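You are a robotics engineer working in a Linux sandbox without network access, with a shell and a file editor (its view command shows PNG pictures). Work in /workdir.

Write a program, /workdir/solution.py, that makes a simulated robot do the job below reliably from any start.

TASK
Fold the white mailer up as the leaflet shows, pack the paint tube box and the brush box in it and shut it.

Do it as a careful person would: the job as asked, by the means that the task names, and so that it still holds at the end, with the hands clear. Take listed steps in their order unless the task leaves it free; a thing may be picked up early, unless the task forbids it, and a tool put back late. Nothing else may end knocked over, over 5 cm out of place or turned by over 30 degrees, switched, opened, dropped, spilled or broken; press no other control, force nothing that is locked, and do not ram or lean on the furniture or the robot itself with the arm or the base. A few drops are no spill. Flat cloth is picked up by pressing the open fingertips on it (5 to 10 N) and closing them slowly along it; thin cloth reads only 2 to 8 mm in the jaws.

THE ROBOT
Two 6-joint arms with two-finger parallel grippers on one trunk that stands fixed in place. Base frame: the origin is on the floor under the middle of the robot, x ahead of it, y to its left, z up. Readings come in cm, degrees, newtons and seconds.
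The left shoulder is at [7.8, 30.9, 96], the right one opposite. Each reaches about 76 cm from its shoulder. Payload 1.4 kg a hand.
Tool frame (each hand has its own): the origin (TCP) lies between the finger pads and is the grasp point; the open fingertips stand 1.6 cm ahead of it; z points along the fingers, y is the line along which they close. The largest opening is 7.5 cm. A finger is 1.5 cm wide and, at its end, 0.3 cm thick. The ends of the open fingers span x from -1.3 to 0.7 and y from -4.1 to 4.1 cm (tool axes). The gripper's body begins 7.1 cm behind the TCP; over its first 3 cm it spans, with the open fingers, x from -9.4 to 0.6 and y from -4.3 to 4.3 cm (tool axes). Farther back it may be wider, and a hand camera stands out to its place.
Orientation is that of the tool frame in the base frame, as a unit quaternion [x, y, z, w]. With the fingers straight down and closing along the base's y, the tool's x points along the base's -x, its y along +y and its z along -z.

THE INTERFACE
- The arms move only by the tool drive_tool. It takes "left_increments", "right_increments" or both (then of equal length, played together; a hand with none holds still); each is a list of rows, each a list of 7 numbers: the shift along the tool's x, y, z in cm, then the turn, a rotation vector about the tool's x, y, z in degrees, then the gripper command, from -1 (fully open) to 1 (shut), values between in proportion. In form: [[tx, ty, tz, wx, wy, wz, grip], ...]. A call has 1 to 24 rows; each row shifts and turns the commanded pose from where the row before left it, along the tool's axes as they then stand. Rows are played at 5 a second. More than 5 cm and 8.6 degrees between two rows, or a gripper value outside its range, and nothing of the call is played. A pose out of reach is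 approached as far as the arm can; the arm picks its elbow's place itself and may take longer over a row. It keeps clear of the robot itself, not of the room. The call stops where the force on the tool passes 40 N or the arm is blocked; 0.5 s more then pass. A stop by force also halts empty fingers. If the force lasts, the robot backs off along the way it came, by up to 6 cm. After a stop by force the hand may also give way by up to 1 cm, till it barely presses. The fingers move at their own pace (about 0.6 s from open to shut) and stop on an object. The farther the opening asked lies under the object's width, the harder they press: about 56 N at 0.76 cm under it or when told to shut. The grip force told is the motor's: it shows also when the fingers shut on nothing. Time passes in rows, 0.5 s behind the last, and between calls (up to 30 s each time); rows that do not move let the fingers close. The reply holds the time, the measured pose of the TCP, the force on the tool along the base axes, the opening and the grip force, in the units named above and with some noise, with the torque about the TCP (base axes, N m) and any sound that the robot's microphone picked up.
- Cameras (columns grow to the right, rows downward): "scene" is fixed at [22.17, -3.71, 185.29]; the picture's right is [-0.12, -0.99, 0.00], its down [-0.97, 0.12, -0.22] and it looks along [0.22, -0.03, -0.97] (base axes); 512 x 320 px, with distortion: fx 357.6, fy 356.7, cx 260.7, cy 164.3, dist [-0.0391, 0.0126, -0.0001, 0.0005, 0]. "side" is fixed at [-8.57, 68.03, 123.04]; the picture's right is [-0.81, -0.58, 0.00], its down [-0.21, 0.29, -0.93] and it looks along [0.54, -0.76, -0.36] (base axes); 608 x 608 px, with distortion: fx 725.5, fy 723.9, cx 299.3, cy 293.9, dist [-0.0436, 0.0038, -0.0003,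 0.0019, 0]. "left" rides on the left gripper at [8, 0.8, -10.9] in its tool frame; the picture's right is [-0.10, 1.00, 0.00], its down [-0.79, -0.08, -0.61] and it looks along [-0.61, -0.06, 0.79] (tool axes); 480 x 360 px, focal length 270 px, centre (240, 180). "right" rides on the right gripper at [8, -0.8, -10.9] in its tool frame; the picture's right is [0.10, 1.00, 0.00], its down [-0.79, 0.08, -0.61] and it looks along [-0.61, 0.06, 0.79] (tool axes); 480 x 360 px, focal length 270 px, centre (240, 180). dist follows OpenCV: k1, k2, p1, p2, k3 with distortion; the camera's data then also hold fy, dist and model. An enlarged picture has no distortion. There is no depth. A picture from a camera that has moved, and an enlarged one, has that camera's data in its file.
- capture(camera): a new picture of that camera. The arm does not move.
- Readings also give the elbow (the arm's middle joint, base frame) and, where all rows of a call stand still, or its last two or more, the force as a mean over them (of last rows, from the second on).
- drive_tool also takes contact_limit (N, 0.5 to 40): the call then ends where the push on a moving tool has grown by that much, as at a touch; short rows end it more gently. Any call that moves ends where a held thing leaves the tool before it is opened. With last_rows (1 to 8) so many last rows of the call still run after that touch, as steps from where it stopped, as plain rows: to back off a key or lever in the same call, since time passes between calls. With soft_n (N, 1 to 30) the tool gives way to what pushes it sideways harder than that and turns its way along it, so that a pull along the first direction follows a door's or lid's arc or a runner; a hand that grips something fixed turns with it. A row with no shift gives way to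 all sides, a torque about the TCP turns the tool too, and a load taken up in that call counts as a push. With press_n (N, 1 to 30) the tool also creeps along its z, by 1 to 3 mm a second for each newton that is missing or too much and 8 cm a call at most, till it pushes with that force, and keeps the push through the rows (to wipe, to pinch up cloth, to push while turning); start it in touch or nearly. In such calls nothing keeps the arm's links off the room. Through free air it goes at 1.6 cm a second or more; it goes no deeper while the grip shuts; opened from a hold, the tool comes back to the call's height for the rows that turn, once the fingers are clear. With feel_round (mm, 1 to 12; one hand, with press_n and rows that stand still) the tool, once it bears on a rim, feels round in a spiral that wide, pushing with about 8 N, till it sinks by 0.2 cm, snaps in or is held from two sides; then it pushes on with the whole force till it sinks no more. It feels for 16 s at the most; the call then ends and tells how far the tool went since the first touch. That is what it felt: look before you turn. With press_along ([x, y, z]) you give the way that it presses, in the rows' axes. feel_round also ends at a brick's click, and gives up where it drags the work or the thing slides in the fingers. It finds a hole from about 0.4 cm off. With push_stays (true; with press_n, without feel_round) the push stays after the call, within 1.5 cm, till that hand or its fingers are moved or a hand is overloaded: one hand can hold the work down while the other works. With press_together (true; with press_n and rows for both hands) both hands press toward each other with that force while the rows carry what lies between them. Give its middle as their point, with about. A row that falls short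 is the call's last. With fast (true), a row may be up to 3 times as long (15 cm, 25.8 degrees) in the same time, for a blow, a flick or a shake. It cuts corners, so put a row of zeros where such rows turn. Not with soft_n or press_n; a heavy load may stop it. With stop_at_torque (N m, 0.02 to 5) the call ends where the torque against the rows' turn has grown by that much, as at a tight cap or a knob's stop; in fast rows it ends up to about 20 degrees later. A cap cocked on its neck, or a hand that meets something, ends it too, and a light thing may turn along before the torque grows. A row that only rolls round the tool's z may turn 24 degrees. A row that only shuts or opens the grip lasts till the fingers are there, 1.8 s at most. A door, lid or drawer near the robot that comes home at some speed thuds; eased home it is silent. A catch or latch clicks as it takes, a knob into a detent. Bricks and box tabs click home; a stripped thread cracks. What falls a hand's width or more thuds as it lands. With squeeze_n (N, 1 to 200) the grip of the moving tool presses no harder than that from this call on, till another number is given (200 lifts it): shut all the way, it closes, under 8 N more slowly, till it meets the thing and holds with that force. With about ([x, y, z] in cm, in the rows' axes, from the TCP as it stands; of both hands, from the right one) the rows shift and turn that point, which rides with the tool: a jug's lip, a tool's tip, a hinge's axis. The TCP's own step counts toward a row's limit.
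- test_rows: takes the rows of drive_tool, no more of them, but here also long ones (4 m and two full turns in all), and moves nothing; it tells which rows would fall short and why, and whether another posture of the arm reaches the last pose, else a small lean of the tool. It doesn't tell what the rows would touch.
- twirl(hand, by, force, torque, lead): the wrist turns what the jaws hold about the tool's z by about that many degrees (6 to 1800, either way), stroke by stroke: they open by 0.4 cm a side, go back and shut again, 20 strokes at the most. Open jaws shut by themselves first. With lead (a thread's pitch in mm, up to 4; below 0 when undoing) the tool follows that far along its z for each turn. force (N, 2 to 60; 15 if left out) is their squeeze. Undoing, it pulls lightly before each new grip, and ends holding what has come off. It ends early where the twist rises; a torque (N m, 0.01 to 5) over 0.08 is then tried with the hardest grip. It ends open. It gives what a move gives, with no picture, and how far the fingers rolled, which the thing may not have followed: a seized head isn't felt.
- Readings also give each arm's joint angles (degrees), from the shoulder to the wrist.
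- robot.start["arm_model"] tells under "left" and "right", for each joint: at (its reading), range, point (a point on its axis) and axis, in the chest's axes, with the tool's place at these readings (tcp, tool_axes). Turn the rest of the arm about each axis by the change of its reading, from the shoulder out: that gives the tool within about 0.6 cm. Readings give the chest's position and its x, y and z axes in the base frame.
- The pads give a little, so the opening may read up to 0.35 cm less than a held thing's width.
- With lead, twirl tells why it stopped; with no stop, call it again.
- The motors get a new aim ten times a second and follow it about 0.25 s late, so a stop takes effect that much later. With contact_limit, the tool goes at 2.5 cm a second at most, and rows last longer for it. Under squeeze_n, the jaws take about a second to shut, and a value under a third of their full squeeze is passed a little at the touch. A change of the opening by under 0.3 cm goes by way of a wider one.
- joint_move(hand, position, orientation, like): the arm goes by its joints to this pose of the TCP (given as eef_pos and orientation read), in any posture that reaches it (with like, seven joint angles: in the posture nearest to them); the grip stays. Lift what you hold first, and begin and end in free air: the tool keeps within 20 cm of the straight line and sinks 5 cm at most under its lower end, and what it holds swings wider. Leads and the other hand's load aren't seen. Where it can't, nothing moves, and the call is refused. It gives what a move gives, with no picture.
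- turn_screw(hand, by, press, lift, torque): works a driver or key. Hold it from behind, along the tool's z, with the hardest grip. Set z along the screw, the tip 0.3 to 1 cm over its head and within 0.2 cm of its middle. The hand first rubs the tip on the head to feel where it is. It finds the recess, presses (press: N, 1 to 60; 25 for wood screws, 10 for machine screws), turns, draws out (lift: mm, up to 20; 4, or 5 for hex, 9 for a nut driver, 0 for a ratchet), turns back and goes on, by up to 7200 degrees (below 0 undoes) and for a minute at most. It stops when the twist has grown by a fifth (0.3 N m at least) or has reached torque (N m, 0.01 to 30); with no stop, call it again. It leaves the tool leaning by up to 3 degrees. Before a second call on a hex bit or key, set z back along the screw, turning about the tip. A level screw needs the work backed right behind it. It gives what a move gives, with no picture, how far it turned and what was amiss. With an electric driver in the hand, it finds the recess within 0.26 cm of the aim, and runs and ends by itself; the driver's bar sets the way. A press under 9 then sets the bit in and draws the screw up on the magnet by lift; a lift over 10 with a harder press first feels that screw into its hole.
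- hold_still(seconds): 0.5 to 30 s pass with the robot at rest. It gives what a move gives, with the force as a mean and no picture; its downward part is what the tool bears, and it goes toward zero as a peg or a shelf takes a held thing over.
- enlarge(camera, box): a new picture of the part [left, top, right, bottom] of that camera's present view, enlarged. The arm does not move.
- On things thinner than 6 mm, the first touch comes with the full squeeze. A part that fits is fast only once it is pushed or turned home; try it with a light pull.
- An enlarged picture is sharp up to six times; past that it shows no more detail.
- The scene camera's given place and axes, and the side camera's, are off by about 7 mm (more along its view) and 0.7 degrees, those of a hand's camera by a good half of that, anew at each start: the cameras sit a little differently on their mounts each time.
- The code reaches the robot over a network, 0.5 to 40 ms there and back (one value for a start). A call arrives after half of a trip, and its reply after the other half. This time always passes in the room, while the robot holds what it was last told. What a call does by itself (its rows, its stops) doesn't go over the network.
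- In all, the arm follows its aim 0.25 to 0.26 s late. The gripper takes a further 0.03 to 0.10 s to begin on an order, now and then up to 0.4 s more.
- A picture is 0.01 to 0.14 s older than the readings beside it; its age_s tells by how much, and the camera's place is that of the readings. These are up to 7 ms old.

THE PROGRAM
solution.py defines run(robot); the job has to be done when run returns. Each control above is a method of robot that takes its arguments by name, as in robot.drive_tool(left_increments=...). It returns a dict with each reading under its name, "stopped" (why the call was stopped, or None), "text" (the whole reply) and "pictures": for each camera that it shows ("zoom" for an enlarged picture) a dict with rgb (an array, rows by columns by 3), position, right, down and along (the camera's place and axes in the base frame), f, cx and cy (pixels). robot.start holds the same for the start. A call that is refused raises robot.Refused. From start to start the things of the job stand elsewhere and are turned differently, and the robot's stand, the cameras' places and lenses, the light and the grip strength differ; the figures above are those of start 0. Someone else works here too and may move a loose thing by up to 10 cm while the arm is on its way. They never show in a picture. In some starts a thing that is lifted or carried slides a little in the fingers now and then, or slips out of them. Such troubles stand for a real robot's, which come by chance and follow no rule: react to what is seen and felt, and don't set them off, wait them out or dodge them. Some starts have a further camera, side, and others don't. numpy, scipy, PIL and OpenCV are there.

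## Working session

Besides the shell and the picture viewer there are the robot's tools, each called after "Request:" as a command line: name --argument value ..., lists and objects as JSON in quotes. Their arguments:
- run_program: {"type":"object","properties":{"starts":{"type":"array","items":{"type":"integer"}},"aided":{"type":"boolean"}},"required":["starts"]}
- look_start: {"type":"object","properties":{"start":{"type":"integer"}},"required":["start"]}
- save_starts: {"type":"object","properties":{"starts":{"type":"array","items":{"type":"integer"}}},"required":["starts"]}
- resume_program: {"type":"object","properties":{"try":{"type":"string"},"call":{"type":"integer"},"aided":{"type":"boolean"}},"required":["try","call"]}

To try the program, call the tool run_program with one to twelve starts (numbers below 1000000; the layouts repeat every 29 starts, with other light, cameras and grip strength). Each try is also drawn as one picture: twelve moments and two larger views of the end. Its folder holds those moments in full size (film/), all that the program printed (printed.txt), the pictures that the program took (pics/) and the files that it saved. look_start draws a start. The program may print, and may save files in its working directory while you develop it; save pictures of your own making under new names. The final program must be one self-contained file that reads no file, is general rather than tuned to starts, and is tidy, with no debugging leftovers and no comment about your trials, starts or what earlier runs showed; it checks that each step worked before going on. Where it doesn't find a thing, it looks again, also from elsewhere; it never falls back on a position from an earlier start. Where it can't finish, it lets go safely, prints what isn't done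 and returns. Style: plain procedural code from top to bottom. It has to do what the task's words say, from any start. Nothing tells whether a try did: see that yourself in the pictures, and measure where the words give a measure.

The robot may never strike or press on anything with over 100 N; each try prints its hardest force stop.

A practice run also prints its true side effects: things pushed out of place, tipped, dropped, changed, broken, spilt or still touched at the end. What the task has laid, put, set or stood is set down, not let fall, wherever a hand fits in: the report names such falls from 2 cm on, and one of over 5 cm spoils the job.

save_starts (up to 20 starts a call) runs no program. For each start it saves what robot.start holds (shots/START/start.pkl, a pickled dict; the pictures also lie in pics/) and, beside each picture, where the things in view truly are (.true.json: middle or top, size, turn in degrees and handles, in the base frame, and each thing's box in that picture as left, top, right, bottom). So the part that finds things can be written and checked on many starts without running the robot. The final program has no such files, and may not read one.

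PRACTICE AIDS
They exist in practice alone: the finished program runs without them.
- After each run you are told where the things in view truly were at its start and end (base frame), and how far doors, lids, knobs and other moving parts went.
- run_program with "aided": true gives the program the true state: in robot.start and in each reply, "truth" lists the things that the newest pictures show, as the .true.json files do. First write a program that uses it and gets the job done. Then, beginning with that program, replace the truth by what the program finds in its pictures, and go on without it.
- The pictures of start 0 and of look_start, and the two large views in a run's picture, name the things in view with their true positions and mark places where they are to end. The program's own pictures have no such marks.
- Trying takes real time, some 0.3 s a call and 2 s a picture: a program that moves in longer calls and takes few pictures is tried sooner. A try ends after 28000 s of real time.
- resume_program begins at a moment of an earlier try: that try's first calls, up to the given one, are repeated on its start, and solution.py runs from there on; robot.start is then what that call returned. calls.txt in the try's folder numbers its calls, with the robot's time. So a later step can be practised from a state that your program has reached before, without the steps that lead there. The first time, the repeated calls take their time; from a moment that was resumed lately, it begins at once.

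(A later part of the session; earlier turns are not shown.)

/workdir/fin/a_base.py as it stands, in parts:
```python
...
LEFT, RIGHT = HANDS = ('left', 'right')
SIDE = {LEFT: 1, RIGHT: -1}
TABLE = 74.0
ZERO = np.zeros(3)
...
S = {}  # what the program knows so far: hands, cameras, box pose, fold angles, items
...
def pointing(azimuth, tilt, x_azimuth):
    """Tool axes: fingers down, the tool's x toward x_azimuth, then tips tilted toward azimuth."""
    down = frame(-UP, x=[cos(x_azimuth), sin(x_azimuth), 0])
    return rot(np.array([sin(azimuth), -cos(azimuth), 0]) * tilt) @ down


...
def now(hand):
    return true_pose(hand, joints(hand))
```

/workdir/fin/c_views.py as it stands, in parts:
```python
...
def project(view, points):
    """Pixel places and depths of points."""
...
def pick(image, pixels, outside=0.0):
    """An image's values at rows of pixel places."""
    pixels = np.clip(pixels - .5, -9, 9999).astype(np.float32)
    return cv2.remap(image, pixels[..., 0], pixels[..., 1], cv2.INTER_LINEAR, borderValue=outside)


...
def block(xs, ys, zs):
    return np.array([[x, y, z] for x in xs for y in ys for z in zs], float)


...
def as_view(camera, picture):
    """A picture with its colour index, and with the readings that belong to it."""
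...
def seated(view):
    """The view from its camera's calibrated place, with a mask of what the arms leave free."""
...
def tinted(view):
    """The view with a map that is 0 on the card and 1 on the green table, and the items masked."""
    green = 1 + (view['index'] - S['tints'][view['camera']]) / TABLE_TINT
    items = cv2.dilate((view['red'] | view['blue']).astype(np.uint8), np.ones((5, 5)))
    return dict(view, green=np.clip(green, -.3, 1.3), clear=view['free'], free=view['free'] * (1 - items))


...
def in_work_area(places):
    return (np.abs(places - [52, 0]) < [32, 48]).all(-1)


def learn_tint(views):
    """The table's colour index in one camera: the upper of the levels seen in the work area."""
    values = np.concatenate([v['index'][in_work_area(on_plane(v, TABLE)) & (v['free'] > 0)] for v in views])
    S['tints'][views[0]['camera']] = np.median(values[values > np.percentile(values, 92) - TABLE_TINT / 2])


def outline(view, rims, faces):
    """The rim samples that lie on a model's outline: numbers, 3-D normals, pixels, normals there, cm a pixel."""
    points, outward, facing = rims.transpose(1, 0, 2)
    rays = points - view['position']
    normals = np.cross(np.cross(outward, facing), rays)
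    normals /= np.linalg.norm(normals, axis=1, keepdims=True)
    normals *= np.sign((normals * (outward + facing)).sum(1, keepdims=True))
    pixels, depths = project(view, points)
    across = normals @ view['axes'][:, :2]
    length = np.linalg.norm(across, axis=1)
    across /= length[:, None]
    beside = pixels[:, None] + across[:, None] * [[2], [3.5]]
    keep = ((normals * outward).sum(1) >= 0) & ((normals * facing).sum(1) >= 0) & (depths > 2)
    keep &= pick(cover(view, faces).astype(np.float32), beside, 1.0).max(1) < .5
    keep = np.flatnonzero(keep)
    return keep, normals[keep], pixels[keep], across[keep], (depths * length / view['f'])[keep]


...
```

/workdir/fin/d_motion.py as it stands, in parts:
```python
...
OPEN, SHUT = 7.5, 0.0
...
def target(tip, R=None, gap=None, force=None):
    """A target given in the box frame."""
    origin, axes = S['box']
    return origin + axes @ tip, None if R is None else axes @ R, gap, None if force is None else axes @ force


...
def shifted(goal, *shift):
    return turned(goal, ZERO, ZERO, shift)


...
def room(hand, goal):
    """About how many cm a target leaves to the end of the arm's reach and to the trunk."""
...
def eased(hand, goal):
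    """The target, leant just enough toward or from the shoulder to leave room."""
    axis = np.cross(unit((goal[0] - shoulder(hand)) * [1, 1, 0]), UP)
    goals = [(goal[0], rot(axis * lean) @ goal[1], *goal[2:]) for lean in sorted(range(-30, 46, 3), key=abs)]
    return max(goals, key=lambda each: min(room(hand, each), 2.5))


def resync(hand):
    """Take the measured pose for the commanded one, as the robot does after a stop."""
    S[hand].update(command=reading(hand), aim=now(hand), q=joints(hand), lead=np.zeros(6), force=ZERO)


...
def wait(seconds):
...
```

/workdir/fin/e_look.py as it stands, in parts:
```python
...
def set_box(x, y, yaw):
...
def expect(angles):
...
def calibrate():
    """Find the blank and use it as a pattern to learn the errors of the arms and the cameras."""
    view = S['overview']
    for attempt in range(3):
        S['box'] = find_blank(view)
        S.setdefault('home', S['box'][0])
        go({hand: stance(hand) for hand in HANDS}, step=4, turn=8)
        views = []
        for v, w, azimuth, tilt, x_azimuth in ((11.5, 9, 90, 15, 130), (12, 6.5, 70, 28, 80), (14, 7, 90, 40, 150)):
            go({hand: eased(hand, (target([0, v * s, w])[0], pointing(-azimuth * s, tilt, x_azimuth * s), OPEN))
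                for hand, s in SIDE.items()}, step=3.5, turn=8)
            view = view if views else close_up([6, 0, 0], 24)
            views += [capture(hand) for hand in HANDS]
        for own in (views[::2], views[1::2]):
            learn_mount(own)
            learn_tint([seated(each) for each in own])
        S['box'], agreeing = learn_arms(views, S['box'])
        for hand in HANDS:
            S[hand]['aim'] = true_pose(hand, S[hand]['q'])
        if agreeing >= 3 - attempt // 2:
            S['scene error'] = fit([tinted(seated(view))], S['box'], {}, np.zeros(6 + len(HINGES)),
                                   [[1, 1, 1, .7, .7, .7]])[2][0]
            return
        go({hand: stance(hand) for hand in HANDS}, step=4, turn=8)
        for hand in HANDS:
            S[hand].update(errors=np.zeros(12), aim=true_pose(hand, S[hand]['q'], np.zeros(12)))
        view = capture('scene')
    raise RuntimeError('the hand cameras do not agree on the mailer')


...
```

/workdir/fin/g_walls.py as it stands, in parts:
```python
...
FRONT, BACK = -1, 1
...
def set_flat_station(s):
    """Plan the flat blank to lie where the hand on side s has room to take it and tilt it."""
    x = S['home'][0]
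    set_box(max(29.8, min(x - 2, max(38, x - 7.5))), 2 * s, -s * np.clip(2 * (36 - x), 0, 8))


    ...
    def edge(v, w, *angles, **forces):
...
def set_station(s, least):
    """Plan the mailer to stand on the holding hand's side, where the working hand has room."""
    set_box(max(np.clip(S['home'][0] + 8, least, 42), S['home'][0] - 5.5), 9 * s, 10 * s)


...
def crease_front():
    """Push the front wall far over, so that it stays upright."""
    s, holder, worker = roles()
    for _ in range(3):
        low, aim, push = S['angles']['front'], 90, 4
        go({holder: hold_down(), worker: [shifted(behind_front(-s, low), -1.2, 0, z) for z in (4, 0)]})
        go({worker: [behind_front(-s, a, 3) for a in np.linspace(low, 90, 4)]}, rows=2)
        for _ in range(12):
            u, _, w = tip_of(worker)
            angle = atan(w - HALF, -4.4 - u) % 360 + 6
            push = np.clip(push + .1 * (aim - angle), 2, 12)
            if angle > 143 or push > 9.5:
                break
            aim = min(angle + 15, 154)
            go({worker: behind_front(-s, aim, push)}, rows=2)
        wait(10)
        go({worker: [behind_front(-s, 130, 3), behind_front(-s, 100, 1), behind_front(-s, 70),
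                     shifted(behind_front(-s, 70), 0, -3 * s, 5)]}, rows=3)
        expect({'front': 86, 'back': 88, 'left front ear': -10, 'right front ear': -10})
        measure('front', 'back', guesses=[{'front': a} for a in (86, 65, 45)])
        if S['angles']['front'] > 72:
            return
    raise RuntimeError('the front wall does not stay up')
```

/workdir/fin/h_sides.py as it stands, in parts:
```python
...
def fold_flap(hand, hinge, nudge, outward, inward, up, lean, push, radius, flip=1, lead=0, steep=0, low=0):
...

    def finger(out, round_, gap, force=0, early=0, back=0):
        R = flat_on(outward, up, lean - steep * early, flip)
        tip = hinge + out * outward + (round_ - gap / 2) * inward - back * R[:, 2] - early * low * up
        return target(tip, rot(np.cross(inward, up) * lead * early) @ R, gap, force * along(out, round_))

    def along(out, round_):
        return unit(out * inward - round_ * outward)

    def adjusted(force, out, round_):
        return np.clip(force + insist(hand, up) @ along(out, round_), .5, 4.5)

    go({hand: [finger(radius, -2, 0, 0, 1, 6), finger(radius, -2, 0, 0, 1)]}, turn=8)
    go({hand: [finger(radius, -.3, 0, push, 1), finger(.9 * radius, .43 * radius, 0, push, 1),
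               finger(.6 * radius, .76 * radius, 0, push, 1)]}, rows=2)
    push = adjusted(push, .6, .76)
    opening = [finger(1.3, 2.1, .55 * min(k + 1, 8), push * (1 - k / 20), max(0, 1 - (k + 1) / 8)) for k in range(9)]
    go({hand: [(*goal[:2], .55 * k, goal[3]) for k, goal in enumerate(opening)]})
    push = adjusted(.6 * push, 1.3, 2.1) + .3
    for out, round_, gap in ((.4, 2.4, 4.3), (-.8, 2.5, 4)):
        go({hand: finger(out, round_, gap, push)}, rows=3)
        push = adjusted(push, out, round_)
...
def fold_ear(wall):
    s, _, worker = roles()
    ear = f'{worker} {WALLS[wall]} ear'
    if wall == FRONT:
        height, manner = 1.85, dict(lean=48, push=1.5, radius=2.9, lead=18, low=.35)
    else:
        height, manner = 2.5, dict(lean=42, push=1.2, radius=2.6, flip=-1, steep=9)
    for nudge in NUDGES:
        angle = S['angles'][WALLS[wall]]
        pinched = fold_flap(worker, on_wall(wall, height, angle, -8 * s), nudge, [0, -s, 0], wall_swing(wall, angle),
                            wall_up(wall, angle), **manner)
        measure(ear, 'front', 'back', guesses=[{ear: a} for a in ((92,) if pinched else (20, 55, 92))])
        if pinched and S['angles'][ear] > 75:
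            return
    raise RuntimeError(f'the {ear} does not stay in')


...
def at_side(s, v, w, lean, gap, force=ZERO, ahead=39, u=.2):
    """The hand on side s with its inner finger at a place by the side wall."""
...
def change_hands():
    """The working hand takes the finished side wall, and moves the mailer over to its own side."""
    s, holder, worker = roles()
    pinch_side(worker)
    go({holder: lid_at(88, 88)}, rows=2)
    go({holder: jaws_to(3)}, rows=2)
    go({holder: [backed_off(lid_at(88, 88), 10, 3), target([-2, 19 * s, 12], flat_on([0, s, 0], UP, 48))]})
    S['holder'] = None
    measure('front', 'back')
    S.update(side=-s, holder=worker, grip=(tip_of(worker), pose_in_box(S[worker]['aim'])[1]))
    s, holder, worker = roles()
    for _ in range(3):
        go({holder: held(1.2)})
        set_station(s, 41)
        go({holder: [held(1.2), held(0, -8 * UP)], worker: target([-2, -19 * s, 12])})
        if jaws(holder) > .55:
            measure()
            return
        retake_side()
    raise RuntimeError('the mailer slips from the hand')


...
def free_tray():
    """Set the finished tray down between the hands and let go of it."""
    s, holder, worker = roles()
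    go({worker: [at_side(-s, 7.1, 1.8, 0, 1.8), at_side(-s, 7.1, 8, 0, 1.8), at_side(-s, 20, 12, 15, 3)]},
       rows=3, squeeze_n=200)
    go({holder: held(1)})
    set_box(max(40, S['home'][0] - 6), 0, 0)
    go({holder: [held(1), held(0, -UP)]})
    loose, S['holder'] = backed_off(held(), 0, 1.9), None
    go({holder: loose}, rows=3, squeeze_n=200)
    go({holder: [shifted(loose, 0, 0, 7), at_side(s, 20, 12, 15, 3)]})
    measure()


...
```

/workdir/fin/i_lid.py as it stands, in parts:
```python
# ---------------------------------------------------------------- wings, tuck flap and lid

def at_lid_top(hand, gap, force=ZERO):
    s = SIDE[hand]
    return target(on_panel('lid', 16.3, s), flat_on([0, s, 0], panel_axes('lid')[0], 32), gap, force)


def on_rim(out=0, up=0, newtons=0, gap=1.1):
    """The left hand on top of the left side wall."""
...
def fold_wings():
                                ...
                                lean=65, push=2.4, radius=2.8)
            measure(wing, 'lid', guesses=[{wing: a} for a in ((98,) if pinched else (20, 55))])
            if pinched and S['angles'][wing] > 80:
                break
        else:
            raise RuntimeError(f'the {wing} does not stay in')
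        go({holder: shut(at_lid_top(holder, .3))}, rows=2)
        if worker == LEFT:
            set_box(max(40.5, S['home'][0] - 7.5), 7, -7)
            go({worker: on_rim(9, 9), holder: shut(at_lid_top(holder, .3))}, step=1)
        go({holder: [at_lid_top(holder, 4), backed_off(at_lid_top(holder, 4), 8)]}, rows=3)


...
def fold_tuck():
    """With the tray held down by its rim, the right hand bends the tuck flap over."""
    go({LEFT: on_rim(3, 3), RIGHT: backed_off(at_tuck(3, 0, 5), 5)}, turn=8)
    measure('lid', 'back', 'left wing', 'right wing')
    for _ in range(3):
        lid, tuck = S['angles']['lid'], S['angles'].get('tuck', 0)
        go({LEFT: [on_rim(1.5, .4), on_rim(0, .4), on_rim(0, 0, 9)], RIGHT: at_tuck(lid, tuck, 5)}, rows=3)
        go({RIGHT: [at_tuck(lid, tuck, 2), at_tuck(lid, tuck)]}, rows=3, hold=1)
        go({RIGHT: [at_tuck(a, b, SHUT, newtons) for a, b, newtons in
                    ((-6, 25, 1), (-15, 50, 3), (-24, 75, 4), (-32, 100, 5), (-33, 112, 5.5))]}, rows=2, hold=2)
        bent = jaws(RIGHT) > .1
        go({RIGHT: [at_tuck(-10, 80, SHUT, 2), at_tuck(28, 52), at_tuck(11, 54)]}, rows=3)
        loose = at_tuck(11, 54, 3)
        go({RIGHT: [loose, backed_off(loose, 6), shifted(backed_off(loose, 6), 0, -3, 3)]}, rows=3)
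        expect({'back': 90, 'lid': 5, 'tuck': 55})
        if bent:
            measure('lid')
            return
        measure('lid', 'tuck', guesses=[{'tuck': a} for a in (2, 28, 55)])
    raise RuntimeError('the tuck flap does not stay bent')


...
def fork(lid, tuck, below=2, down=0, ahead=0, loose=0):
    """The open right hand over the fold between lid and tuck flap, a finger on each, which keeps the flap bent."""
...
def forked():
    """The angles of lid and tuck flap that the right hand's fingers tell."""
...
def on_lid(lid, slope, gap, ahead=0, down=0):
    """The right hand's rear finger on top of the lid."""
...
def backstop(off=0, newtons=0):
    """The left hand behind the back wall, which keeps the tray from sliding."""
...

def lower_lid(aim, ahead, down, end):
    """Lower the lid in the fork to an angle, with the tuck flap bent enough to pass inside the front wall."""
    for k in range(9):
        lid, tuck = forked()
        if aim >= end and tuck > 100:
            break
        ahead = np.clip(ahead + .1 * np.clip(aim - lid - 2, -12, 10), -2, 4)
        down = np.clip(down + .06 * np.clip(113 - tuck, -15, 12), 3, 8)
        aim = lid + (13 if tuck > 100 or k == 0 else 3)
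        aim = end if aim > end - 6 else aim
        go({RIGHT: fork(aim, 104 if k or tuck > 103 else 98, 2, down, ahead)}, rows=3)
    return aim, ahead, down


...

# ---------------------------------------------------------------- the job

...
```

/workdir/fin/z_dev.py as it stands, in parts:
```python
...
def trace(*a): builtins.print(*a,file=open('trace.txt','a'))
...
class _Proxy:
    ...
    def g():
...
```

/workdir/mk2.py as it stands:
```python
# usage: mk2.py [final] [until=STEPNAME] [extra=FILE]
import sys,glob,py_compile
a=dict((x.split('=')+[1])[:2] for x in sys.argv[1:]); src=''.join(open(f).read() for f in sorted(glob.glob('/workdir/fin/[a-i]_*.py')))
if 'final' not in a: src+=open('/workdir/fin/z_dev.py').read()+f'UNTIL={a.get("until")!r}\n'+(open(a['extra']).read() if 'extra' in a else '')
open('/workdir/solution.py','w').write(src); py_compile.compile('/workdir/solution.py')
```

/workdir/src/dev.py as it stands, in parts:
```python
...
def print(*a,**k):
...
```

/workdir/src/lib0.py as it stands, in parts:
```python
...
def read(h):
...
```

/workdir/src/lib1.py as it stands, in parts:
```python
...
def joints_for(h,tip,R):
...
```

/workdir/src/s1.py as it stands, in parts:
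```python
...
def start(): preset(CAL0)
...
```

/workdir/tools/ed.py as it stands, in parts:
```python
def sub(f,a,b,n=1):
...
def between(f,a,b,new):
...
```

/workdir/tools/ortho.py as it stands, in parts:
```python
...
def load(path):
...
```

```bash
cd /workdir && awk '/== change_hands/{f=1} f' runs/070_start60/trace.txt | sed -E 's/L(be|fe|in|out|top)=-?[0-9]+ //g' | cut -c1-215 | sed -n '11,42p'
```

```text
# 172 fold_ear:11 sc 132/0 moved [0.3 0.5] e [-0.7 -0.2] -0.2 Rfe 92(92) front 82(79) back 85(88) | back=88 front=79 Rfe=92 Rin=8 Rtop=3 @45.5 10.0 y12 t2
173 fold_ears:9 l [0.6 7.9 1.3] e[-0.4  0.9 -0.4] F[0 1 9] g0.90 r [  2.  -18.   10.1] e[0.  0.  0.1] F[-3  0  0] g4.38 | back=88 front=79 Rin=8 Rtop=3 @45.5 10.0 y12 t2
# 174 fold_flap:20 TEXT ['stopped in row 15 (right hand): the arm was blocked; the commanded pose is now the measured one']
# 175 fold_flap:20 TEXT ['stopped in row 8 (right hand): the arm was blocked; the commanded pose is now the measured one']
175 fold_flap:20 l [0.9 8.2 1.6] e[0. 0. 0.] F[0 0 0] g0.90 r [  5.7 -11.5   2.4] e[0. 0. 0.] F[ 2 -1  0] g0.00 | Rfe=92 Rin=6 Rout=-5 Rtop=3 @45.6 10.4 y12 t1
176 fold_flap:21 l [0.9 8.2 1.6] e[-0. -0. -0.] F[0 1 0] g0.90 r [ 2.3 -9.3  3. ] e[-0.4  0.2  0.2] F[3 0 0] g0.00 | back=88 front=79 Rtop=3 @45.7 10.4 y13 t2
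177 insist:11 l [0.9 8.1 1.6] e[-0. -0. -0.] F[0 0 2] g0.90 r [ 2.3 -9.5  1.5] e[-0.3  0.  -1.3] F[3 0 0] g0.00 | Rfe=92 Rin=6 Rtop=3 @45.7 10.4 y13 t2
178 fold_flap:25 l [0.9 8.1 1.6] e[-0. -0. -0.] F[0 1 1] g0.90 r [ 4.9 -9.3  3.4] e[0.2 0.  0.7] F[-3  0 -1] g4.40 | Rfe=92 Rin=6 Rtop=3 @45.4 10.3 y11 t2
179 fold_flap:28 l [0.9 8.1 1.6] e[-0. -0. -0.] F[-1  1  0] g0.90 r [ 4.5 -8.2  3. ] e[0.1 0.2 0.3] F[ 3  0 -1] g4.33 | Rfe=92 Rin=6 Rtop=3 @45.4 10.3 y11 t2
180 fold_flap:28 l [0.9 8.1 1.6] e[-0.  -0.1 -0. ] F[0 0 2] g0.90 r [ 4.3 -7.1  3.2] e[0.2 0.1 0.5] F[-1 -1  0] g4.02 | back=88 Rfe=92 Rtop=3 @45.4 10.3 y11 t2
181 fold_flap:30 l [0.9 8.1 1.6] e[-0.  -0.1 -0. ] F[ 0 -1  0] g0.90 r [ 4.7 -5.7  3.5] e[ 0.4 -0.3  0.9] F[-3  0  0] g0.21 | back=88 Rfe=92 @45.6 10.3 y12 t2
182 fold_flap:33 l [0.9 8.1 1.6] e[-0.  -0.1 -0. ] F[0 0 1] g0.90 r [  5.  -14.5   7.6] e[ 0.5 -0.1  1.2] F[-3  0  0] g4.43 | back=88 front=79 Rin=6 Rtop=3 @45.6 10.3 y12 t2
# 182 FLAP MISSED fold_ear:9
# 185 fold_ear:11 sc 140/0 moved [0.1 0.3] e [-0.7 -0.1] -0.3 Rbe -0(-1) front 81(79) back 85(88) | back=88 front=79 Rin=6 Rtop=3 @45.6 10.2 y12 t2
186 fold_flap:20 l [0.7 7.9 1.6] e[-0. -0. -0.] F[0 0 2] g0.91 r [  6.3 -10.9   3.1] e[-0.3 -0.3  0.9] F[-4 -2  5] g0.01 | Rfe=92 Rin=6 Rout=-4 Rtop=3 @45.5 10.4 y12 t1
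187 fold_flap:21 l [0.7 7.9 1.6] e[-0. -0. -0.] F[0 0 2] g0.90 r [ 1.7 -9.1  1.8] e[-0.9  0.4 -0.8] F[ 3  0 -1] g0.01 | Rfe=92 Rin=6 Rtop=3 @45.5 10.4 y12 t1
188 insist:11 l [0.7 7.9 1.6] e[-0. -0. -0.] F[-1  1  1] g0.90 r [ 2.4 -9.2  2.1] e[-0.2  0.3 -0.5] F[ 3  0 -1] g0.01 | Rfe=92 Rin=6 Rtop=3 @45.5 10.4 y12 t1
189 fold_flap:25 l [0.9 8.2 1.6] e[0.2 0.3 0. ] F[ 3  0 -1] g0.97 r [ 3.3 -8.4  2.8] e[-1.4  0.9  0.4] F[-3  1  1] g4.39 | Rbe=-17 Rfe=92 Rin=6 Rtop=3 @46.1 11.0 y15 t1
190 insist:11 l [1.  8.4 1.7] e[0.3 0.5 0.1] F[3 0 0] g0.97 r [ 4.1 -8.8  2.4] e[-0.6  0.5 -0. ] F[-5  0  1] g4.39 | Rbe=-19 Rfe=92 Rin=6 Rtop=3 @46.4 11.2 y16 t1
191 insist:11 l [1.1 8.4 1.7] e[0.3 0.5 0.2] F[ 2  0 -1] g0.96 r [ 4.5 -9.6  1.9] e[-0.2 -0.3 -0.6] F[ 0 -1  0] g4.42 | Rbe=-24 Rfe=92 Rin=6 Rtop=3 @46.4 11.1 y16 t1
192 fold_flap:28 l [1.  8.4 1.7] e[0.3 0.5 0.1] F[1 0 0] g0.90 r [ 3.7 -8.7  2. ] e[-0.6 -0.3 -0.5] F[ 0 -2 -1] g4.28 | Rbe=-19 Rfe=92 Rin=6 Rtop=3 @46.3 11.1 y15 t1
193 insist:11 l [1.1 8.4 1.8] e[0.4 0.5 0.2] F[2 3 0] g0.90 r [ 4.  -8.5  2.2] e[-0.3 -0.1 -0.3] F[-3 -2 -2] g4.27 | Rbe=-23 Rfe=92 Rin=6 Rtop=3 @46.4 11.2 y16 t2
194 fold_flap:28 l [1.  8.7 1.7] e[0.3 0.8 0.1] F[1 1 0] g0.90 r [ 3.6 -7.3  1.8] e[-0.5 -0.1 -0.7] F[-1 -2  0] g3.94 | Rbe=-18 Rfe=92 Rin=6 Rtop=3 @46.3 11.4 y16 t1
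195 insist:11 l [1.1 8.6 1.8] e[0.4 0.7 0.2] F[2 1 1] g0.90 r [ 3.7 -7.3  2. ] e[-0.4 -0.1 -0.5] F[-5 -2  0] g3.94 | Rbe=-17 Rfe=92 Rin=6 Rtop=3 @46.4 11.4 y16 t2
196 fold_flap:30 l [0.9 8.3 1.6] e[ 0.2  0.5 -0. ] F[0 1 0] g0.89 r [ 4.2 -6.   2.2] e[-0.1 -0.6 -0.3] F[-2 -1  1] g0.00 | back=87 Rbe=-10 Rfe=91 @45.9 11.0 y14 t1
197 fold_flap:33 l [0.9 8.  1.6] e[ 0.2  0.1 -0. ] F[0 0 0] g0.90 r [  4.4 -14.2   6.2] e[-0.1  0.1  0. ] F[-4  1  1] g4.37 | back=87 Rbe=-9 Rin=6 @45.9 10.6 y14 t2
# 197 FLAP MISSED fold_ear:9
# 200 fold_ear:11 sc 134/0 moved [0.4 0.3] e [-0.6 -0.1] -0.8 Rbe -6(-9) front 82(?) back 85(87) | back=87 Rbe=-9 Rin=6 @45.9 10.6 y14 t2
# Traceback (most recent call last):
  File "solution.py", line 1935, in g
    try: f()
         ~^^
```

```bash
cd /workdir && ls shots | tr '\n' ' '; ls shots/0 shots/0/pics; cat > /tmp/edge.py <<'E'
import sys; sys.argv=sys.argv[:1]
exec(open('/workdir/tools/fv.py').read())
import json,os
ims=[]
for n in range(20):
    st=pickle.load(open(f'/workdir/shots/{n}/start.pkl','rb'))
    S.clear(); S.update(last=st,angles={},tints={}); S['scene error']=np.zeros(6)
    for h in HANDS: S[h]={'errors':np.zeros(12),'mount':ZERO,'gap':OPEN}; resync(h)
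    v=seated(as_view('scene',st['pictures']['scene'])); learn_tint([v]); v=tinted(v)
    T=json.load(open(glob.glob(f'/workdir/shots/{n}/pics/*scene*.true.json')[0])); T=T if isinstance(T,list) else T.get('things',T)
    m=[t for t in T if t['name']=='white mailer'][0]
    xs=np.arange(5,90,.25); ys=np.arange(-70,70,.25); P=np.dstack([*np.meshgrid(xs,ys,indexing='ij'),np.full((len(xs),len(ys)),TABLE)])
    px=project(v,P)[0]; g=pick(v['green'],px)>.6
    e=[xs[np.argmax(g[:,np.abs(ys-y)<2].mean(1)>.4)] for y in (-15,0,15)]
    col=g[(xs>48)&(xs<56)].mean(0)>.3
    print(n,m['centre'][:2],'edge',e,'home-edge %.1f'%(m['centre'][0]-min(e)),'y range',ys[col].min(),ys[col].max())
E
OMP_NUM_THREADS=1 python3 /tmp/edge.py; cat tools/dry2.py
```

```text
0 1 10 11 12 13 14 15 16 17 18 19 2 3 4 5 6 7 8 9 shots/0:
pics
start.pkl

shots/0/pics:
000_left.json
000_left.png
000_left.true.json
000_right.json
000_right.png
000_right.true.json
000_scene.json
000_scene.png
000_scene.true.json
000_side.json
000_side.png
000_side.true.json
0 [41.1, -4.9] edge [np.float64(33.5), np.float64(64.75), np.float64(33.25)] home-edge 7.9 y range -66.5 43.25
1 [46.3, 4.8] edge [np.float64(33.0), np.float64(33.0), np.float64(33.0)] home-edge 13.3 y range -51.75 57.25
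2 [48.6, 7.9] edge [np.float64(32.0), np.float64(31.5), np.float64(32.25)] home-edge 17.1 y range -48.5 61.0
3 [46.5, 9.5] edge [np.float64(32.75), np.float64(32.75), np.float64(32.5)] home-edge 14.0 y range -53.0 55.25
4 [32.0, 8.4] edge [np.float64(20.5), np.float64(21.0), np.float64(52.25)] home-edge 11.5 y range -22.0 56.0
5 [37.4, 7.3] edge [np.float64(21.75), np.float64(21.75), np.float64(21.75)] home-edge 15.6 y range -54.5 55.75
6 [45.8, -4.6] edge [np.float64(26.5), np.float64(26.75), np.float64(26.75)] home-edge 19.3 y range -22.5 52.25
7 [28.4, 5.0] edge [np.float64(18.5), np.float64(51.75), np.float64(18.75)] home-edge 9.9 y range -52.75 22.25
8 [31.9, -2.1] edge [np.float64(22.5), np.float64(23.0), np.float64(23.0)] home-edge 9.4 y range -63.25 22.5
9 [42.7, 1.8] edge [np.float64(28.0), np.float64(28.0), np.float64(28.0)] home-edge 14.7 y range -58.0 51.25
10 [37.7, -2.8] edge [np.float64(27.0), np.float64(27.0), np.float64(26.75)] home-edge 11.0 y range -61.75 47.5
11 [40.1, 12.0] edge [np.float64(28.25), np.float64(28.25), np.float64(28.0)] home-edge 12.1 y range -47.75 62.5
12 [36.7, 13.3] edge [np.float64(22.5), np.float64(22.5), np.float64(22.5)] home-edge 14.2 y range -48.0 61.0
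13 [43.4, -4.2] edge [np.float64(27.0), np.float64(26.75), np.float64(27.25)] home-edge 16.6 y range -62.75 46.25
14 [29.6, 8.1] edge [np.float64(16.0), np.float64(16.0), np.float64(16.0)] home-edge 13.6 y range -41.0 57.0
15 [49.0, 3.8] edge [np.float64(44.5), np.float64(33.0), np.float64(33.0)] home-edge 16.0 y range -56.5 52.0
16 [46.7, 13.9] edge [np.float64(32.75), np.float64(32.75), np.float64(33.0)] home-edge 14.0 y range -37.5 59.5
17 [38.4, 11.6] edge [np.float64(26.0), np.float64(26.0), np.float64(26.25)] home-edge 12.4 y range -31.25 56.75
18 [33.4, 14.0] edge [np.float64(22.25), np.float64(31.0), np.float64(22.25)] home-edge 11.1 y range -43.0 55.75
19 [42.1, -0.9] edge [np.float64(32.5), np.float64(62.0), np.float64(42.5)] home-edge 9.6 y range -56.25 54.25
# kinematic dry run of the fin code over blank poses: least room per stage
import sys,glob,numpy as np,pickle
from scipy.spatial.transform import Rotation as Rot
src=''.join(open(f).read() for f in sorted(glob.glob('/workdir/fin/[a-i]_*.py')))
def dry(x,y,yaw,lim=1.5):
    G={}; exec(src,G); S=G['S']; HANDS=G['HANDS']; G['STIFFNESS']=np.full(6,1e9); G['LAG_UP']=G['LAG_DOWN']=np.zeros(6); out={}; T=[0]
    class F:
        class Refused(Exception): pass
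        P={h:[np.array([28,22.*s,98]),G['pointing'](0,0,180),7.5] for h,s in G['SIDE'].items()}
        def reply(s):
            r={'stopped':None,'text':'click','clock':0}
            for h,(p,R,g) in s.P.items(): r.update({h+'_eef_pos':p,h+'_orientation':Rot.from_matrix(R).as_quat(),h+'_finger_gap':max(g,.9)})
            return r
        def drive_tool(s,**kw):
            f=sys._getframe(2); w='%s:%d'%(f.f_code.co_name,f.f_lineno-f.f_code.co_firstlineno)
            for h in HANDS:
                for r in kw.get(h+'_increments',[]):
                    r=np.array(r); p,R,g=s.P[h]; s.P[h]=[p+R@r[:3],R@G['rot'](r[3:6]),(1-r[6])*3.75]; p,R,g=s.P[h]
                    v=G['room'](h,(p+R@G['TIP'],R)); q,m=G['inverse'](h,p,R)
                    if v<lim and v<out.get(f.f_code.co_name,(99,))[0]: out[f.f_code.co_name]=(round(v,1),w,h[0],'joint' if abs(m/3-v)<1e-6 else 'trunk',q.round().astype(int).tolist() if abs(m/3-v)<1e-6 else G['links'](h,q)[0][2].round(1).tolist())
            return s.reply()
        def hold_still(s,**k): return s.reply()
    R=F(); S.update(robot=R,last=R.reply(),angles={},items={},tints={},holder=None,carrier=None,upset=False)
    for h in HANDS: S[h]={'errors':np.zeros(12),'mount':np.zeros(3),'gap':7.5}; G['resync'](h)
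    G['set_box'](x,y,yaw); S['home']=S['box'][0]
    def measure(*free,guesses=({},),**k):
        S['angles'].update(guesses[0])
        if len(guesses)==6: S['angles'].update(guesses[[4,5,0,0][T[0]]]); S['angles']['lid']-=12*(T[0]==2); T[0]+=1
        for f in free: S['angles'].setdefault(f,0)
        if S['holder']: G['retake']()
        return [None]*3
    G.update(measure=measure,capture=lambda c:None,seated=lambda v:v,in_tray=lambda *a:True,offset_in_hand=lambda *a:np.zeros(3),item_in=lambda v,h:S['items'].get(h,(S['spots'][h],0,True)),place_in_tray=lambda v,h:np.array([2.,1,1]),holds_item=lambda h:True)
    S['overview']=None
    for n,f in G['STEPS'][1:]: f()
    G['let_go']()
    print((x,y,yaw),'first holder',HANDS[S['side']>0][0],*['\n    '+' '.join(map(str,v)) for v in out.values()])
if __name__=='__main__':
    for a in sys.argv[1:]: dry(*map(float,a.split(',')))
```

```bash
cd /workdir && cat > /tmp/r.py <<'E'
import sys; sys.argv=sys.argv[:1]
exec(open('/workdir/tools/fv.py').read())
for h in HANDS: S[h]={'errors':np.zeros(12)}
S.update(angles={'front':84,'back':86},side=1)
goals=[]
def go(plan,**k):
    for h,g in plan.items(): goals.extend((h,x) for x in (g if isinstance(g,list) else [g]))
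insist=lambda *a:ZERO; jaws=lambda h:1
def measure(*f,guesses=({},)): S['angles'].update(guesses[0])
for x in (38,39,40,41,42,43,44,45,46):
    out=[]
    for y,yaw in ((9,10),(10,13),(8,8),(7,6)):
        set_box(x,y,yaw)
        for w in (FRONT,BACK):
            goals.clear(); fold_ear(w); out.append('%5.1f'%min(room(h,g) for h,g in goals)+('(%2d)'%min(joints_for(h,*g[:2])[0][2] for h,g in goals) if w==BACK else ''))
        out.append('h%4.1f |'%room(LEFT,at_side(1,7.5,1.8,3,.95,ahead=48,u=1.3)))
    print(x,*out)
E
python3 /tmp/r.py; for d in runs/069_* runs/070_*; do echo -n "${d#runs/0}: "; grep -E "change_hands:16" $d/log.txt | grep -oE "@.*" | tr '\n' ' '; echo -n " | "; done
```

```text
38   8.8   2.2(73) h 8.0 |  10.3   3.1(64) h 7.6 |   7.8   1.8(79) h 8.4 |   6.8   1.5(84) h 8.8 |
39   9.6   2.5(69) h 8.6 |  11.1   3.3(59) h 8.3 |   8.6   2.1(75) h 9.0 |   7.6   1.7(80) h 9.4 |
40  10.4   2.7(64) h 9.3 |  11.9   3.6(53) h 8.9 |   9.3   2.3(70) h 9.7 |   8.4   1.9(76) h10.1 |
41  11.2   2.9(58) h 9.9 |  12.7   3.8(46) h 9.6 |  10.1   2.5(65) h10.3 |   9.1   2.1(71) h10.8 |
42  12.0   3.2(52) h10.6 |  13.3   3.7(37) h10.3 |  10.9   2.7(60) h11.0 |   9.9   2.3(67) h11.4 |
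43  12.8   3.4(45) h11.3 |  13.0   0.4(21) h11.0 |  11.7   2.9(54) h11.7 |  10.7   2.5(62) h12.1 |
44  13.6   3.4(36) h12.0 |  12.7  -2.8(13) h11.7 |  12.6   3.1(47) h12.4 |  11.5   2.7(56) h12.8 |
45  13.7   0.1(17) h12.8 |  12.5  -6.1(13) h12.4 |  13.4   3.3(39) h13.2 |  12.4   2.9(49) h13.6 |
46  13.4  -3.2(13) h13.5 |  12.3  -9.4(13) h13.1 |  14.0   1.0(26) h13.9 |  13.2   3.1(41) h14.3 |
69_start30: @41.1 -9.4 y-10 t2  | 69_start32: @40.7 9.3 y10 t0  | 69_start33: @40.3 9.4 y10 t1  | 69_start35: @41.5 -9.7 y-11 t1  | 69_start37: @42.0 -9.8 y-10 t1  | 69_start38: @41.1 -9.8 y-11 t2  | 69_start39: @41.6 9.6 y11 t2  | 69_start40: @41.8 -9.1 y-10 t2  | 69_start43: @39.9 -9.3 y-10 t2  | 69_start44: @43.0 -9.1 y-10 t2  | 69_start47: @41.1 -9.5 y-11 t2  | 69_start60:  | 70_start58: @42.5 9.4 y9 t1  | 70_start59: @41.7 -9.4 y-10 t2  | 70_start60: @45.1 9.5 y11 t3  | 70_start61: @41.4 8.9 y10 t0  | 70_start62: @40.6 9.2 y10 t2  | 70_start63: @41.3 -8.7 y-9 t2  | 70_start64: @41.3 -9.7 y-9 t1  | 70_start65: @40.7 -9.7 y-10 t0  | 70_start70: @40.1 -9.4 y-10 t2  | 70_start74:  | 70_start75: @41.3 -9.5 y-10 t1  | 70_start89: @43.0 9.9 y10 t2  | 
```

```bash
cd /workdir && cat > tools/ll.py <<'E'
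import sys,re,numpy as np
# lid/tuck truth (estimate error) : tray slide
for d in sys.argv[1:]:
    out=[];x0=None;w=()
    for l in open(d+'/trace.txt'):
        if l.startswith('forked') and out and '?' not in out[-1]:
            e=np.array(l[8:-2].split(),float); out[-1]+='(%+.0f,%+.0f)'%(e[0]-float(T['lid']),e[1]-float(T['tuck']))
        m=re.match(r'\d+ (fork_upright_lid|lower_lid|fork_sprung_lid|shut_lid):(\d+) .*\|(.*)@(\S+) (\S+) y(\S+) t(\d+)',l)
        if m:
            T=dict(x.split('=') for x in m[3].split()); x0=x0 or float(m[4]); dx=float(m[4])-x0
            s='%s/%s'%(T.get('lid','?'),T.get('tuck','?'))+(':%.1f'%dx if abs(dx)>.25 else '')
            if '?/' not in s and (not out or s!=out[-1]): out.append(s)
            w=T.get('Lwing'),T.get('Rwing')
    print(d.split('start')[1],*out,*w)
E
python3 tools/ll.py runs/069_* runs/070_* | cut -c1-150
```

```text
30 16/92(-0,+1) 28/102(-0,+1) 40/105(-2,+5) 40/105 41/104(-2,+6) 41/104(-2,+6) 53/104:0.5(-4,+12) 64/102:0.7(-4,+16) 68/102:1.1(-4,+21) 92/88:1.0 92/?
32 16/91(-3,+5) 23/98(+0,+5) 38/106(-1,+7) 38/106 39/106(-1,+7) 39/106(-0,+5) 51/105:0.5(-2,+12) 62/104:0.6(-2,+13) 69/104:0.9(-2,+17) 86/92:0.9 92/88
33 15/98(+1,+0) 22/109(+1,+1) 35/112(-0,+3) 35/118(+0,+2) 35/119(+1,+2) 45/119(-0,+1) 55/118(+0,+3) 69/119(-0,+2) 86/93 92/88 92/? 94 94
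35 4/56 18/98(+1,-6) 32/104(+0,-5) 40/113(-1,-3) 40/113(-0,-2) 40/113(+0,-3) 52/115:0.8(-4,+6) 61/115:0.8(-3,+6) 69/116:1.0(-4,+8) 92/88:1.0 92/?:0.9 
37 19/95(-1,-2) 31/101(-0,-2) 42/109(-2,-2) 40/116 40/117(-2,-2) 40/117(-1,-3) 51/120(-2,-0) 62/120:0.4(-4,+1) 68/121:0.7(-5,+6) 92/88:0.6 92/?:0.5 95
38 16/96(+1,+1) 28/101(-0,+5) 37/107(+0,+4) 38/109 39/114(-1,+7) 37/114(+0,+3) 43/120(+2,+3) 51/119(+2,+4) 59/118(+1,+3) 67/118(+2,+1) 81/95 92/88 92/
39 17/96(-2,+1) 28/101(-3,+1) 45/103(-4,+6) 45/103 46/102(-5,+8) 46/102(-4,+4) 60/102:0.9(-7,+14) 70/102:1.2(-8,+21) 68/104:1.5(-8,+22) 92/88:1.3 93/?
40 3/57 17/95(+0,+3) 29/100(-0,+5) 39/109(-1,+6) 39/107 40/118(-1,+4) 39/115(-1,+4) 47/120(-0,+2) 55/123(+0,+1) 69/122(-1,+2) 92/88 92/? 92 94
43 18/96(-1,+2) 29/101(-2,+4) 39/111(-2,+6) 40/111(-3,+7) 40/111(-3,+7) 48/110:0.3(-3,+10) 58/109:0.3(-2,+10) 69/108:0.5(-2,+13) 92/88:0.6 92/?:0.5 94
44 18/95(-1,+0) 29/104(-1,+1) 40/113(-1,+2) 38/114 37/125(-0,-1) 35/128:-0.3(+1,-3) 42/128:-0.3(+1,-5) 48/129:-0.4(+2,-6) 55/128:-0.4(+2,-7) 71/126:-0
47 7/54 18/92(-1,+8) 30/98(-2,+10) 39/106(-2,+9) 40/114 39/118(-1,+7) 38/122(+1,+3) 44/123(+1,+4) 51/123(+1,+3) 62/121(+1,+2) 70/121(+1,+2) 91/88 92/8
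60
58 4/58 19/99(-3,+2) 27/108(-2,+2) 40/114(-2,+4) 40/118 41/116(-3,+5) 41/116(-3,+4) 51/117(-2,+4) 62/116(-3,+6) 70/115:0.4(-3,+8) 92/88:0.4 92/?:0.3 9
59 3/52 15/70(-12,+9) 14/71(-11,+5) 28/94(-1,+8) 57/94(-2,+9) 62/71:1.7(-12,+55) 63/71:1.7(-2,+14) 76/85:3.3(-6,+38) 85/51:3.2 86/44:3.2 51/52:3.2 93 
60
61 18/93(+0,+4) 30/98(+0,+8) 40/108(-0,+8) 40/111 40/116(-1,+7) 38/119(+1,+4) 45/121(+0,+6) 52/120(+1,+5) 61/118(+1,+4) 68/113:0.4(+1,+5) 92/88 92/? 9
62 17/95(-0,+1) 24/108(+0,+1) 36/113(-1,+2) 34/117 35/121(+1,+0) 14/139:-2.2(+19,-11) 19/137:-2.8(+27,-12) 30/133:-2.9(+24,-9) 46/133:-2.7(+17,-6) 23/
63 5/57 18/94(-4,+4) 25/100(-0,+3) 40/106(-0,+4) 41/105 42/105(-2,+6) 43/104(-2,+8) 58/104:0.6(-3,+14) 70/111:1.0(-4,+16) 90/88:1.0 92/88:1.0 92/?:0.7
64 13/100(+4,-10) 24/106(+3,-9) 27/120(+4,-9) 29/129(+2,-6) 25/133:-0.3 25/132:-0.3(+5,-8) 25/132:-0.3(+3,-5) 27/132:-0.4(+6,-10) 33/132:-0.5(+6,-11) 
65 18/101(+2,+0) 31/111(-0,+1) 38/120(+0,+0) 36/122 36/123(+1,-2) 36/123(+0,-1) 45/123(+1,-2) 56/122(-0,-1) 70/122(-2,-0) 92/88 92/? 94 92
70 15/94(-1,+2) 23/98(+1,+2) 40/104(-1,+4) 40/104(-0,+4) 40/104(-0,+4) 54/105:0.4(-2,+9) 68/104:1.0(-4,+17) 69/108:1.2(-5,+17) 89/90:1.1 92/88:1.1 92/
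74
75 2/57 18/95(-1,+1) 28/101(-0,+2) 39/110(+0,+2) 38/110(+0,+4) 38/110(+1,+1) 50/112:0.4(-1,+6) 60/112:0.6(-1,+6) 68/113:0.9(-2,+11) 92/88:0.9 92/?:0.9
89 7/61 19/101(+1,-4) 26/120(+3,-6) 31/126(+4,-9) 31/126 32/126(+3,-8) 32/126(+2,-6) 40/127(+2,-8) 48/127(+2,-9) 57/127(+1,-10) 68/126:0.3(-1,-4) 92/8
```

```bash
cd /workdir && cp -r fin bak/fin070 && cat tools/ed.py && python3 - <<'E'
exec(open('/workdir/tools/ed.py').read())
# work area, table edge, stations
sub('c_views.py',"(np.abs(places - [52, 0]) < [32, 48])","(np.abs(places - [52, 4]) < [32, 52])")
sub('c_views.py','''def outline(view, rims, faces):''','''def table_edge(view):
    """The x of the table's near edge."""
    grid = block(np.arange(10, 50, .25), np.arange(-30, 31), [TABLE]).reshape(160, -1, 3)
    green = pick(view['green'] * view['free'], project(view, grid)[0]) > .6
    return grid[(green.mean(1) > .15).argmax(), 0, 0]


def outline(view, rims, faces):''')
sub('e_look.py','''                                   [[1, 1, 1, .7, .7, .7]])[2][0]
''','''                                   [[1, 1, 1, .7, .7, .7]])[2][0]
            S['edge'] = min(table_edge(tinted(seated(S['overview']))), S['home'][0] - 6)
''')
sub('g_walls.py',"set_box(max(29.8, min(x - 2, max(38, x - 7.5))),","set_box(max(np.clip(x - 2, 29.8, 38), S['edge'] + 5),")
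sub('g_walls.py',"set_box(max(np.clip(S['home'][0] + 8, least, 42), S['home'][0] - 5.5), 9 * s, 10 * s)","set_box(max(np.clip(S['home'][0] + 8, least, 41), S['edge'] + 7), 9 * s, 10 * s)")
sub('h_sides.py',"set_station(s, 41)","set_station(s, 40.5)")
sub('h_sides.py',"set_box(max(40, S['home'][0] - 6), 0, 0)","set_box(max(40, S['edge'] + 7), 0, 0)")
sub('i_lid.py',"set_box(max(40.5, S['home'][0] - 7.5), 7, -7)","set_box(max(40.5, S['edge'] + 7), 7, -7)")
# front wall and ear
sub('g_walls.py',"if angle > 143 or","if angle > 139 or")
sub('g_walls.py',"min(angle + 15, 154)","min(angle + 15, 150)")
sub('h_sides.py',"def finger(out, round_, gap, force=0, early=0, back=0):","def finger(out, round_, gap, force=0, early=0, sunk=0, back=0):")
sub('h_sides.py',"- early * low * up","- sunk * low * up")
sub('h_sides.py',"[finger(radius, -2, 0, 0, 1, 6), finger(radius, -2, 0, 0, 1)]","[finger(radius, -2, 0, 0, 1, 1, 6), finger(radius, -2, 0, 0, 1, 1)]")
sub('h_sides.py',"[finger(radius, -.3, 0, push, 1), finger(.9 * radius, .43 * radius, 0, push, 1),","[finger(radius, -.3, 0, push, 1, 1), finger(.9 * radius, .43 * radius, 0, push, 1, .3),")
sub('h_sides.py',"lead=18, low=.35)","lead=18, low=.4)")
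# lid
sub('i_lid.py','''        if bent:
            measure('lid')
            return
        measure('lid', 'tuck', guesses''','''        if bent:
            measure('lid', 'back', guesses=[{'back': a} for a in (90, 81)])
            return
        measure('lid', 'tuck', guesses''')
between('i_lid.py','def lower_lid(','# ---------------------------------------------------------------- the job','''def lower_lid():
    """Take lid and tuck flap in the fork and lower them, with the flap bent enough to pass inside the front wall."""
    lid, tuck = S['angles']['lid'], S['angles']['tuck']
    loose, touching = fork(lid, tuck, 1.3, loose=1.2), fork(lid + 5, tuck, 1.3, .5)
    go({RIGHT: [shifted(loose, 0, -3, 3.5), loose]}, turn=8)
    expect({'back': 91})
    aim, ahead, down = max(25, lid - 6), np.interp(lid, (20, 45), (0, -1.8)), 4.4
    go({RIGHT: [touching, fork(max(19, lid - 4), max(tuck, 70), 1.7, 2.2, .7 * ahead),
                fork(aim, max(tuck, 85), 2, 3.7, ahead)]}, rows=3)
    ahead += .8
    for k in range(16):
        lid, tuck = forked()
        if aim == 73 and tuck > 96:
            break
        ahead = np.clip(ahead + .1 * np.clip(aim - lid - 2, -12, 8), -2.5, 4)
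        down = np.clip(down + .06 * np.clip(116 - tuck, -15, 12), 2.5, 9)
        bent = k == 0 or tuck > min(110, 89 + .45 * lid)
        aim = lid + 12 if bent else min(lid + 3, 50)
        aim = 73 if aim > 67 else aim
        go({RIGHT: fork(aim, 104 if k or tuck > 103 else 98, 2, down, ahead)}, rows=3)
    go({RIGHT: [on_lid(73, 25, 3.3, 2, 4.5), on_lid(76, 4, 3.8, 1, 5), on_lid(80, 0, 5.6, 0, 5)]}, rows=3)


def square_front():
    """With the lid held down, press the front wall against the tuck flap till its crease has set."""
    go({LEFT: [backstop(1.5), backstop(.1)], RIGHT: [on_lid(91, 0, 6.2, 0, 7), on_lid(91, 18, 6.2, 0, 7)]}, rows=3)
    go({LEFT: [backstop(), backstop(0, 2), backstop(0, 4.5)],
        RIGHT: [on_lid(91, 20, 4.6, 1, 7), on_lid(91, 22, 3.5, 3, 7), on_lid(91, 24, 2.8, 5, 7)]}, rows=3, hold=2)
    wait(12)
    go({LEFT: [backstop(.1), backstop(1.5)], RIGHT: [on_lid(91, 14, 5.6, 0, 4), on_lid(91, 0, 5.6, 0, 2)]}, rows=3)


def shut_lid():
    """Tuck the lid in and press it home, then see with the hands clear that it doesn't spring back."""
    for attempt in range(5):
        if S['angles']['lid'] < 76:
            if attempt:
                go({LEFT: [on_rim(9, 7), on_rim(3, 3), on_rim(1.5, .4), on_rim(0, .4), on_rim(0, 0, 9)]}, rows=3)
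            lower_lid()
            go({LEFT: [on_rim(.2, .2, 0, 2), on_rim(1.8, 1.6, 0, 2)]}, rows=3)
        else:
            go({LEFT: on_rim(9, 7), RIGHT: on_lid(60, 0, 5.6)}, turn=8)
        go({RIGHT: on_lid(91, 0, 5.6, 0, 8)}, rows=4)
        go({LEFT: [shifted(backstop(2), -1.5, 10, 3), shifted(backstop(2), 0, 5, 1)]}, turn=8)
        too_high = now(RIGHT)[0][2] - S[RIGHT]['aim'][0][2]
        if too_high < .9:
            expect({'lid': 91, 'tuck': 89})
            measure()
            square_front()
        top = on_lid(91, 0, 5.6)
        go({LEFT: [shifted(backstop(1.5), 0, 6, 2.5), shifted(backstop(), -4, 10, 7)],
            RIGHT: [shifted(top, 0, 0, 1.5 + too_high), shifted(top, 0, -1, 6), shifted(top, 0, -8, 9)]}, rows=3)
        go({hand: target([0, 17 * s, 20], pointing(-90 * s, 20, 90 * s), OPEN, ZERO) for hand, s in SIDE.items()},
           turn=8)
        wait(20)
        measure('lid', 'tuck', 'front', guesses=[{'lid': lid, 'tuck': tuck} for lid, tuck in LID_STATES])
        if S['angles']['lid'] > 82 and too_high < .45:
            return
    raise RuntimeError('the lid does not stay shut')


''')
sub('i_lid.py','''wings, tuck flap and lid

''','''wings, tuck flap and lid

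LID_STATES = ((91, 89), (75, 89), (55, 89), (55, 45), (38, 80), (35, 50), (18, 80), (10, 55))  # lid, tuck flap


''')
E
sed -i 's/if len(guesses)==6: S\[.angles.\].update(guesses\[\[4,5,0,0\]/if len(guesses)==8: S["angles"].update(guesses[[3,7,0,0]/' tools/dry2.py; OMP_NUM_THREADS=1 python3 - <<'E'
import re
s=open('/workdir/tools/dry2.py').read()
if "S['edge']" not in s: s=s.replace("S['home']=S['box'][0]","S['home']=S['box'][0]; S['edge']=min(33.5,x-8)"); open('/workdir/tools/dry2.py','w').write(s)
E
grep -n "^# ----.*the job" fin/i_lid.py; OMP_NUM_THREADS=1 python3 tools/dry2.py 41,-5,-1 49,8,-21 28,5,-18 32,8,10
```

```text
def sub(f,a,b,n=1):
    p='/workdir/fin/'+f; s=open(p).read(); assert s.count(a)==n,(f,a,s.count(a)); open(p,'w').write(s.replace(a,b))
def between(f,a,b,new):
    p='/workdir/fin/'+f; s=open(p).read(); i=s.index(a); j=s.index(b,i) if b else len(s); open(p,'w').write(s[:i]+new+s[j:])
176:# ---------------------------------------------------------------- the job
(41.0, -5.0, -1.0) first holder r 
    -1.5 shut_lid:20 l joint [0, 55, 52, 92, 64, -5]
(49.0, 8.0, -21.0) first holder r 
    -1.5 shut_lid:20 l joint [0, 55, 52, 92, 64, -5]
(28.0, 5.0, -18.0) first holder l 
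    -1.5 shut_lid:20 l joint [0, 55, 52, 92, 64, -5]
(32.0, 8.0, 10.0) first holder r 
    -1.5 shut_lid:20 l joint [0, 55, 52, 92, 64, -5]
```

```bash
cd /workdir && python3 - <<'E'
exec(open('/workdir/tools/ed.py').read())
sub('i_lid.py','''        go({hand: target([0, 17 * s, 20], pointing(-90 * s, 20, 90 * s), OPEN, ZERO) for hand, s in SIDE.items()},
           turn=8)''','''        go({hand: eased(hand, target([-1, 16 * s, 19], pointing(-90 * s, 20, 90 * s), OPEN, ZERO))
            for hand, s in SIDE.items()}, turn=8)''')
E
export OMP_NUM_THREADS=1; python3 tools/dry2.py 41,-5,-1; sed -i 's/^    print(n,m.*/    print(n,min(e),table_edge(v),end=" | ")/' /tmp/edge.py; python3 /tmp/edge.py; python3 mk2.py
```

```text
(41.0, -5.0, -1.0) first holder r 
    -0.6 shut_lid:20 l joint [1, 53, 56, 90, 64, -4]
0 33.25 33.25 | 1 33.0 33.0 | 2 31.5 31.75 | 3 32.5 32.5 | 4 20.5 20.75 | 5 21.75 21.75 | 6 26.5 26.5 | 7 18.5 18.5 | 8 22.5 22.5 | 9 28.0 28.0 | 10 26.75 26.75 | 11 28.0 28.0 | 12 22.5 22.25 | 13 26.75 26.75 | 14 16.0 15.75 | 15 33.0 33.0 | 16 32.75 32.75 | 17 26.0 26.0 | 18 22.25 22.25 | 19 32.5 32.5 | 
```

```bash
cd /workdir && sed -i 's/shifted(backstop(), -4, 10, 7)/shifted(backstop(), -8, 11, 6)/' fin/i_lid.py && OMP_NUM_THREADS=1 python3 tools/dry2.py 41,-5,-1; python3 mk2.py
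```

```text
(41.0, -5.0, -1.0) first holder r 
    1.2 shut_lid:20 l joint [1, 46, 67, 84, 66, -11]
```

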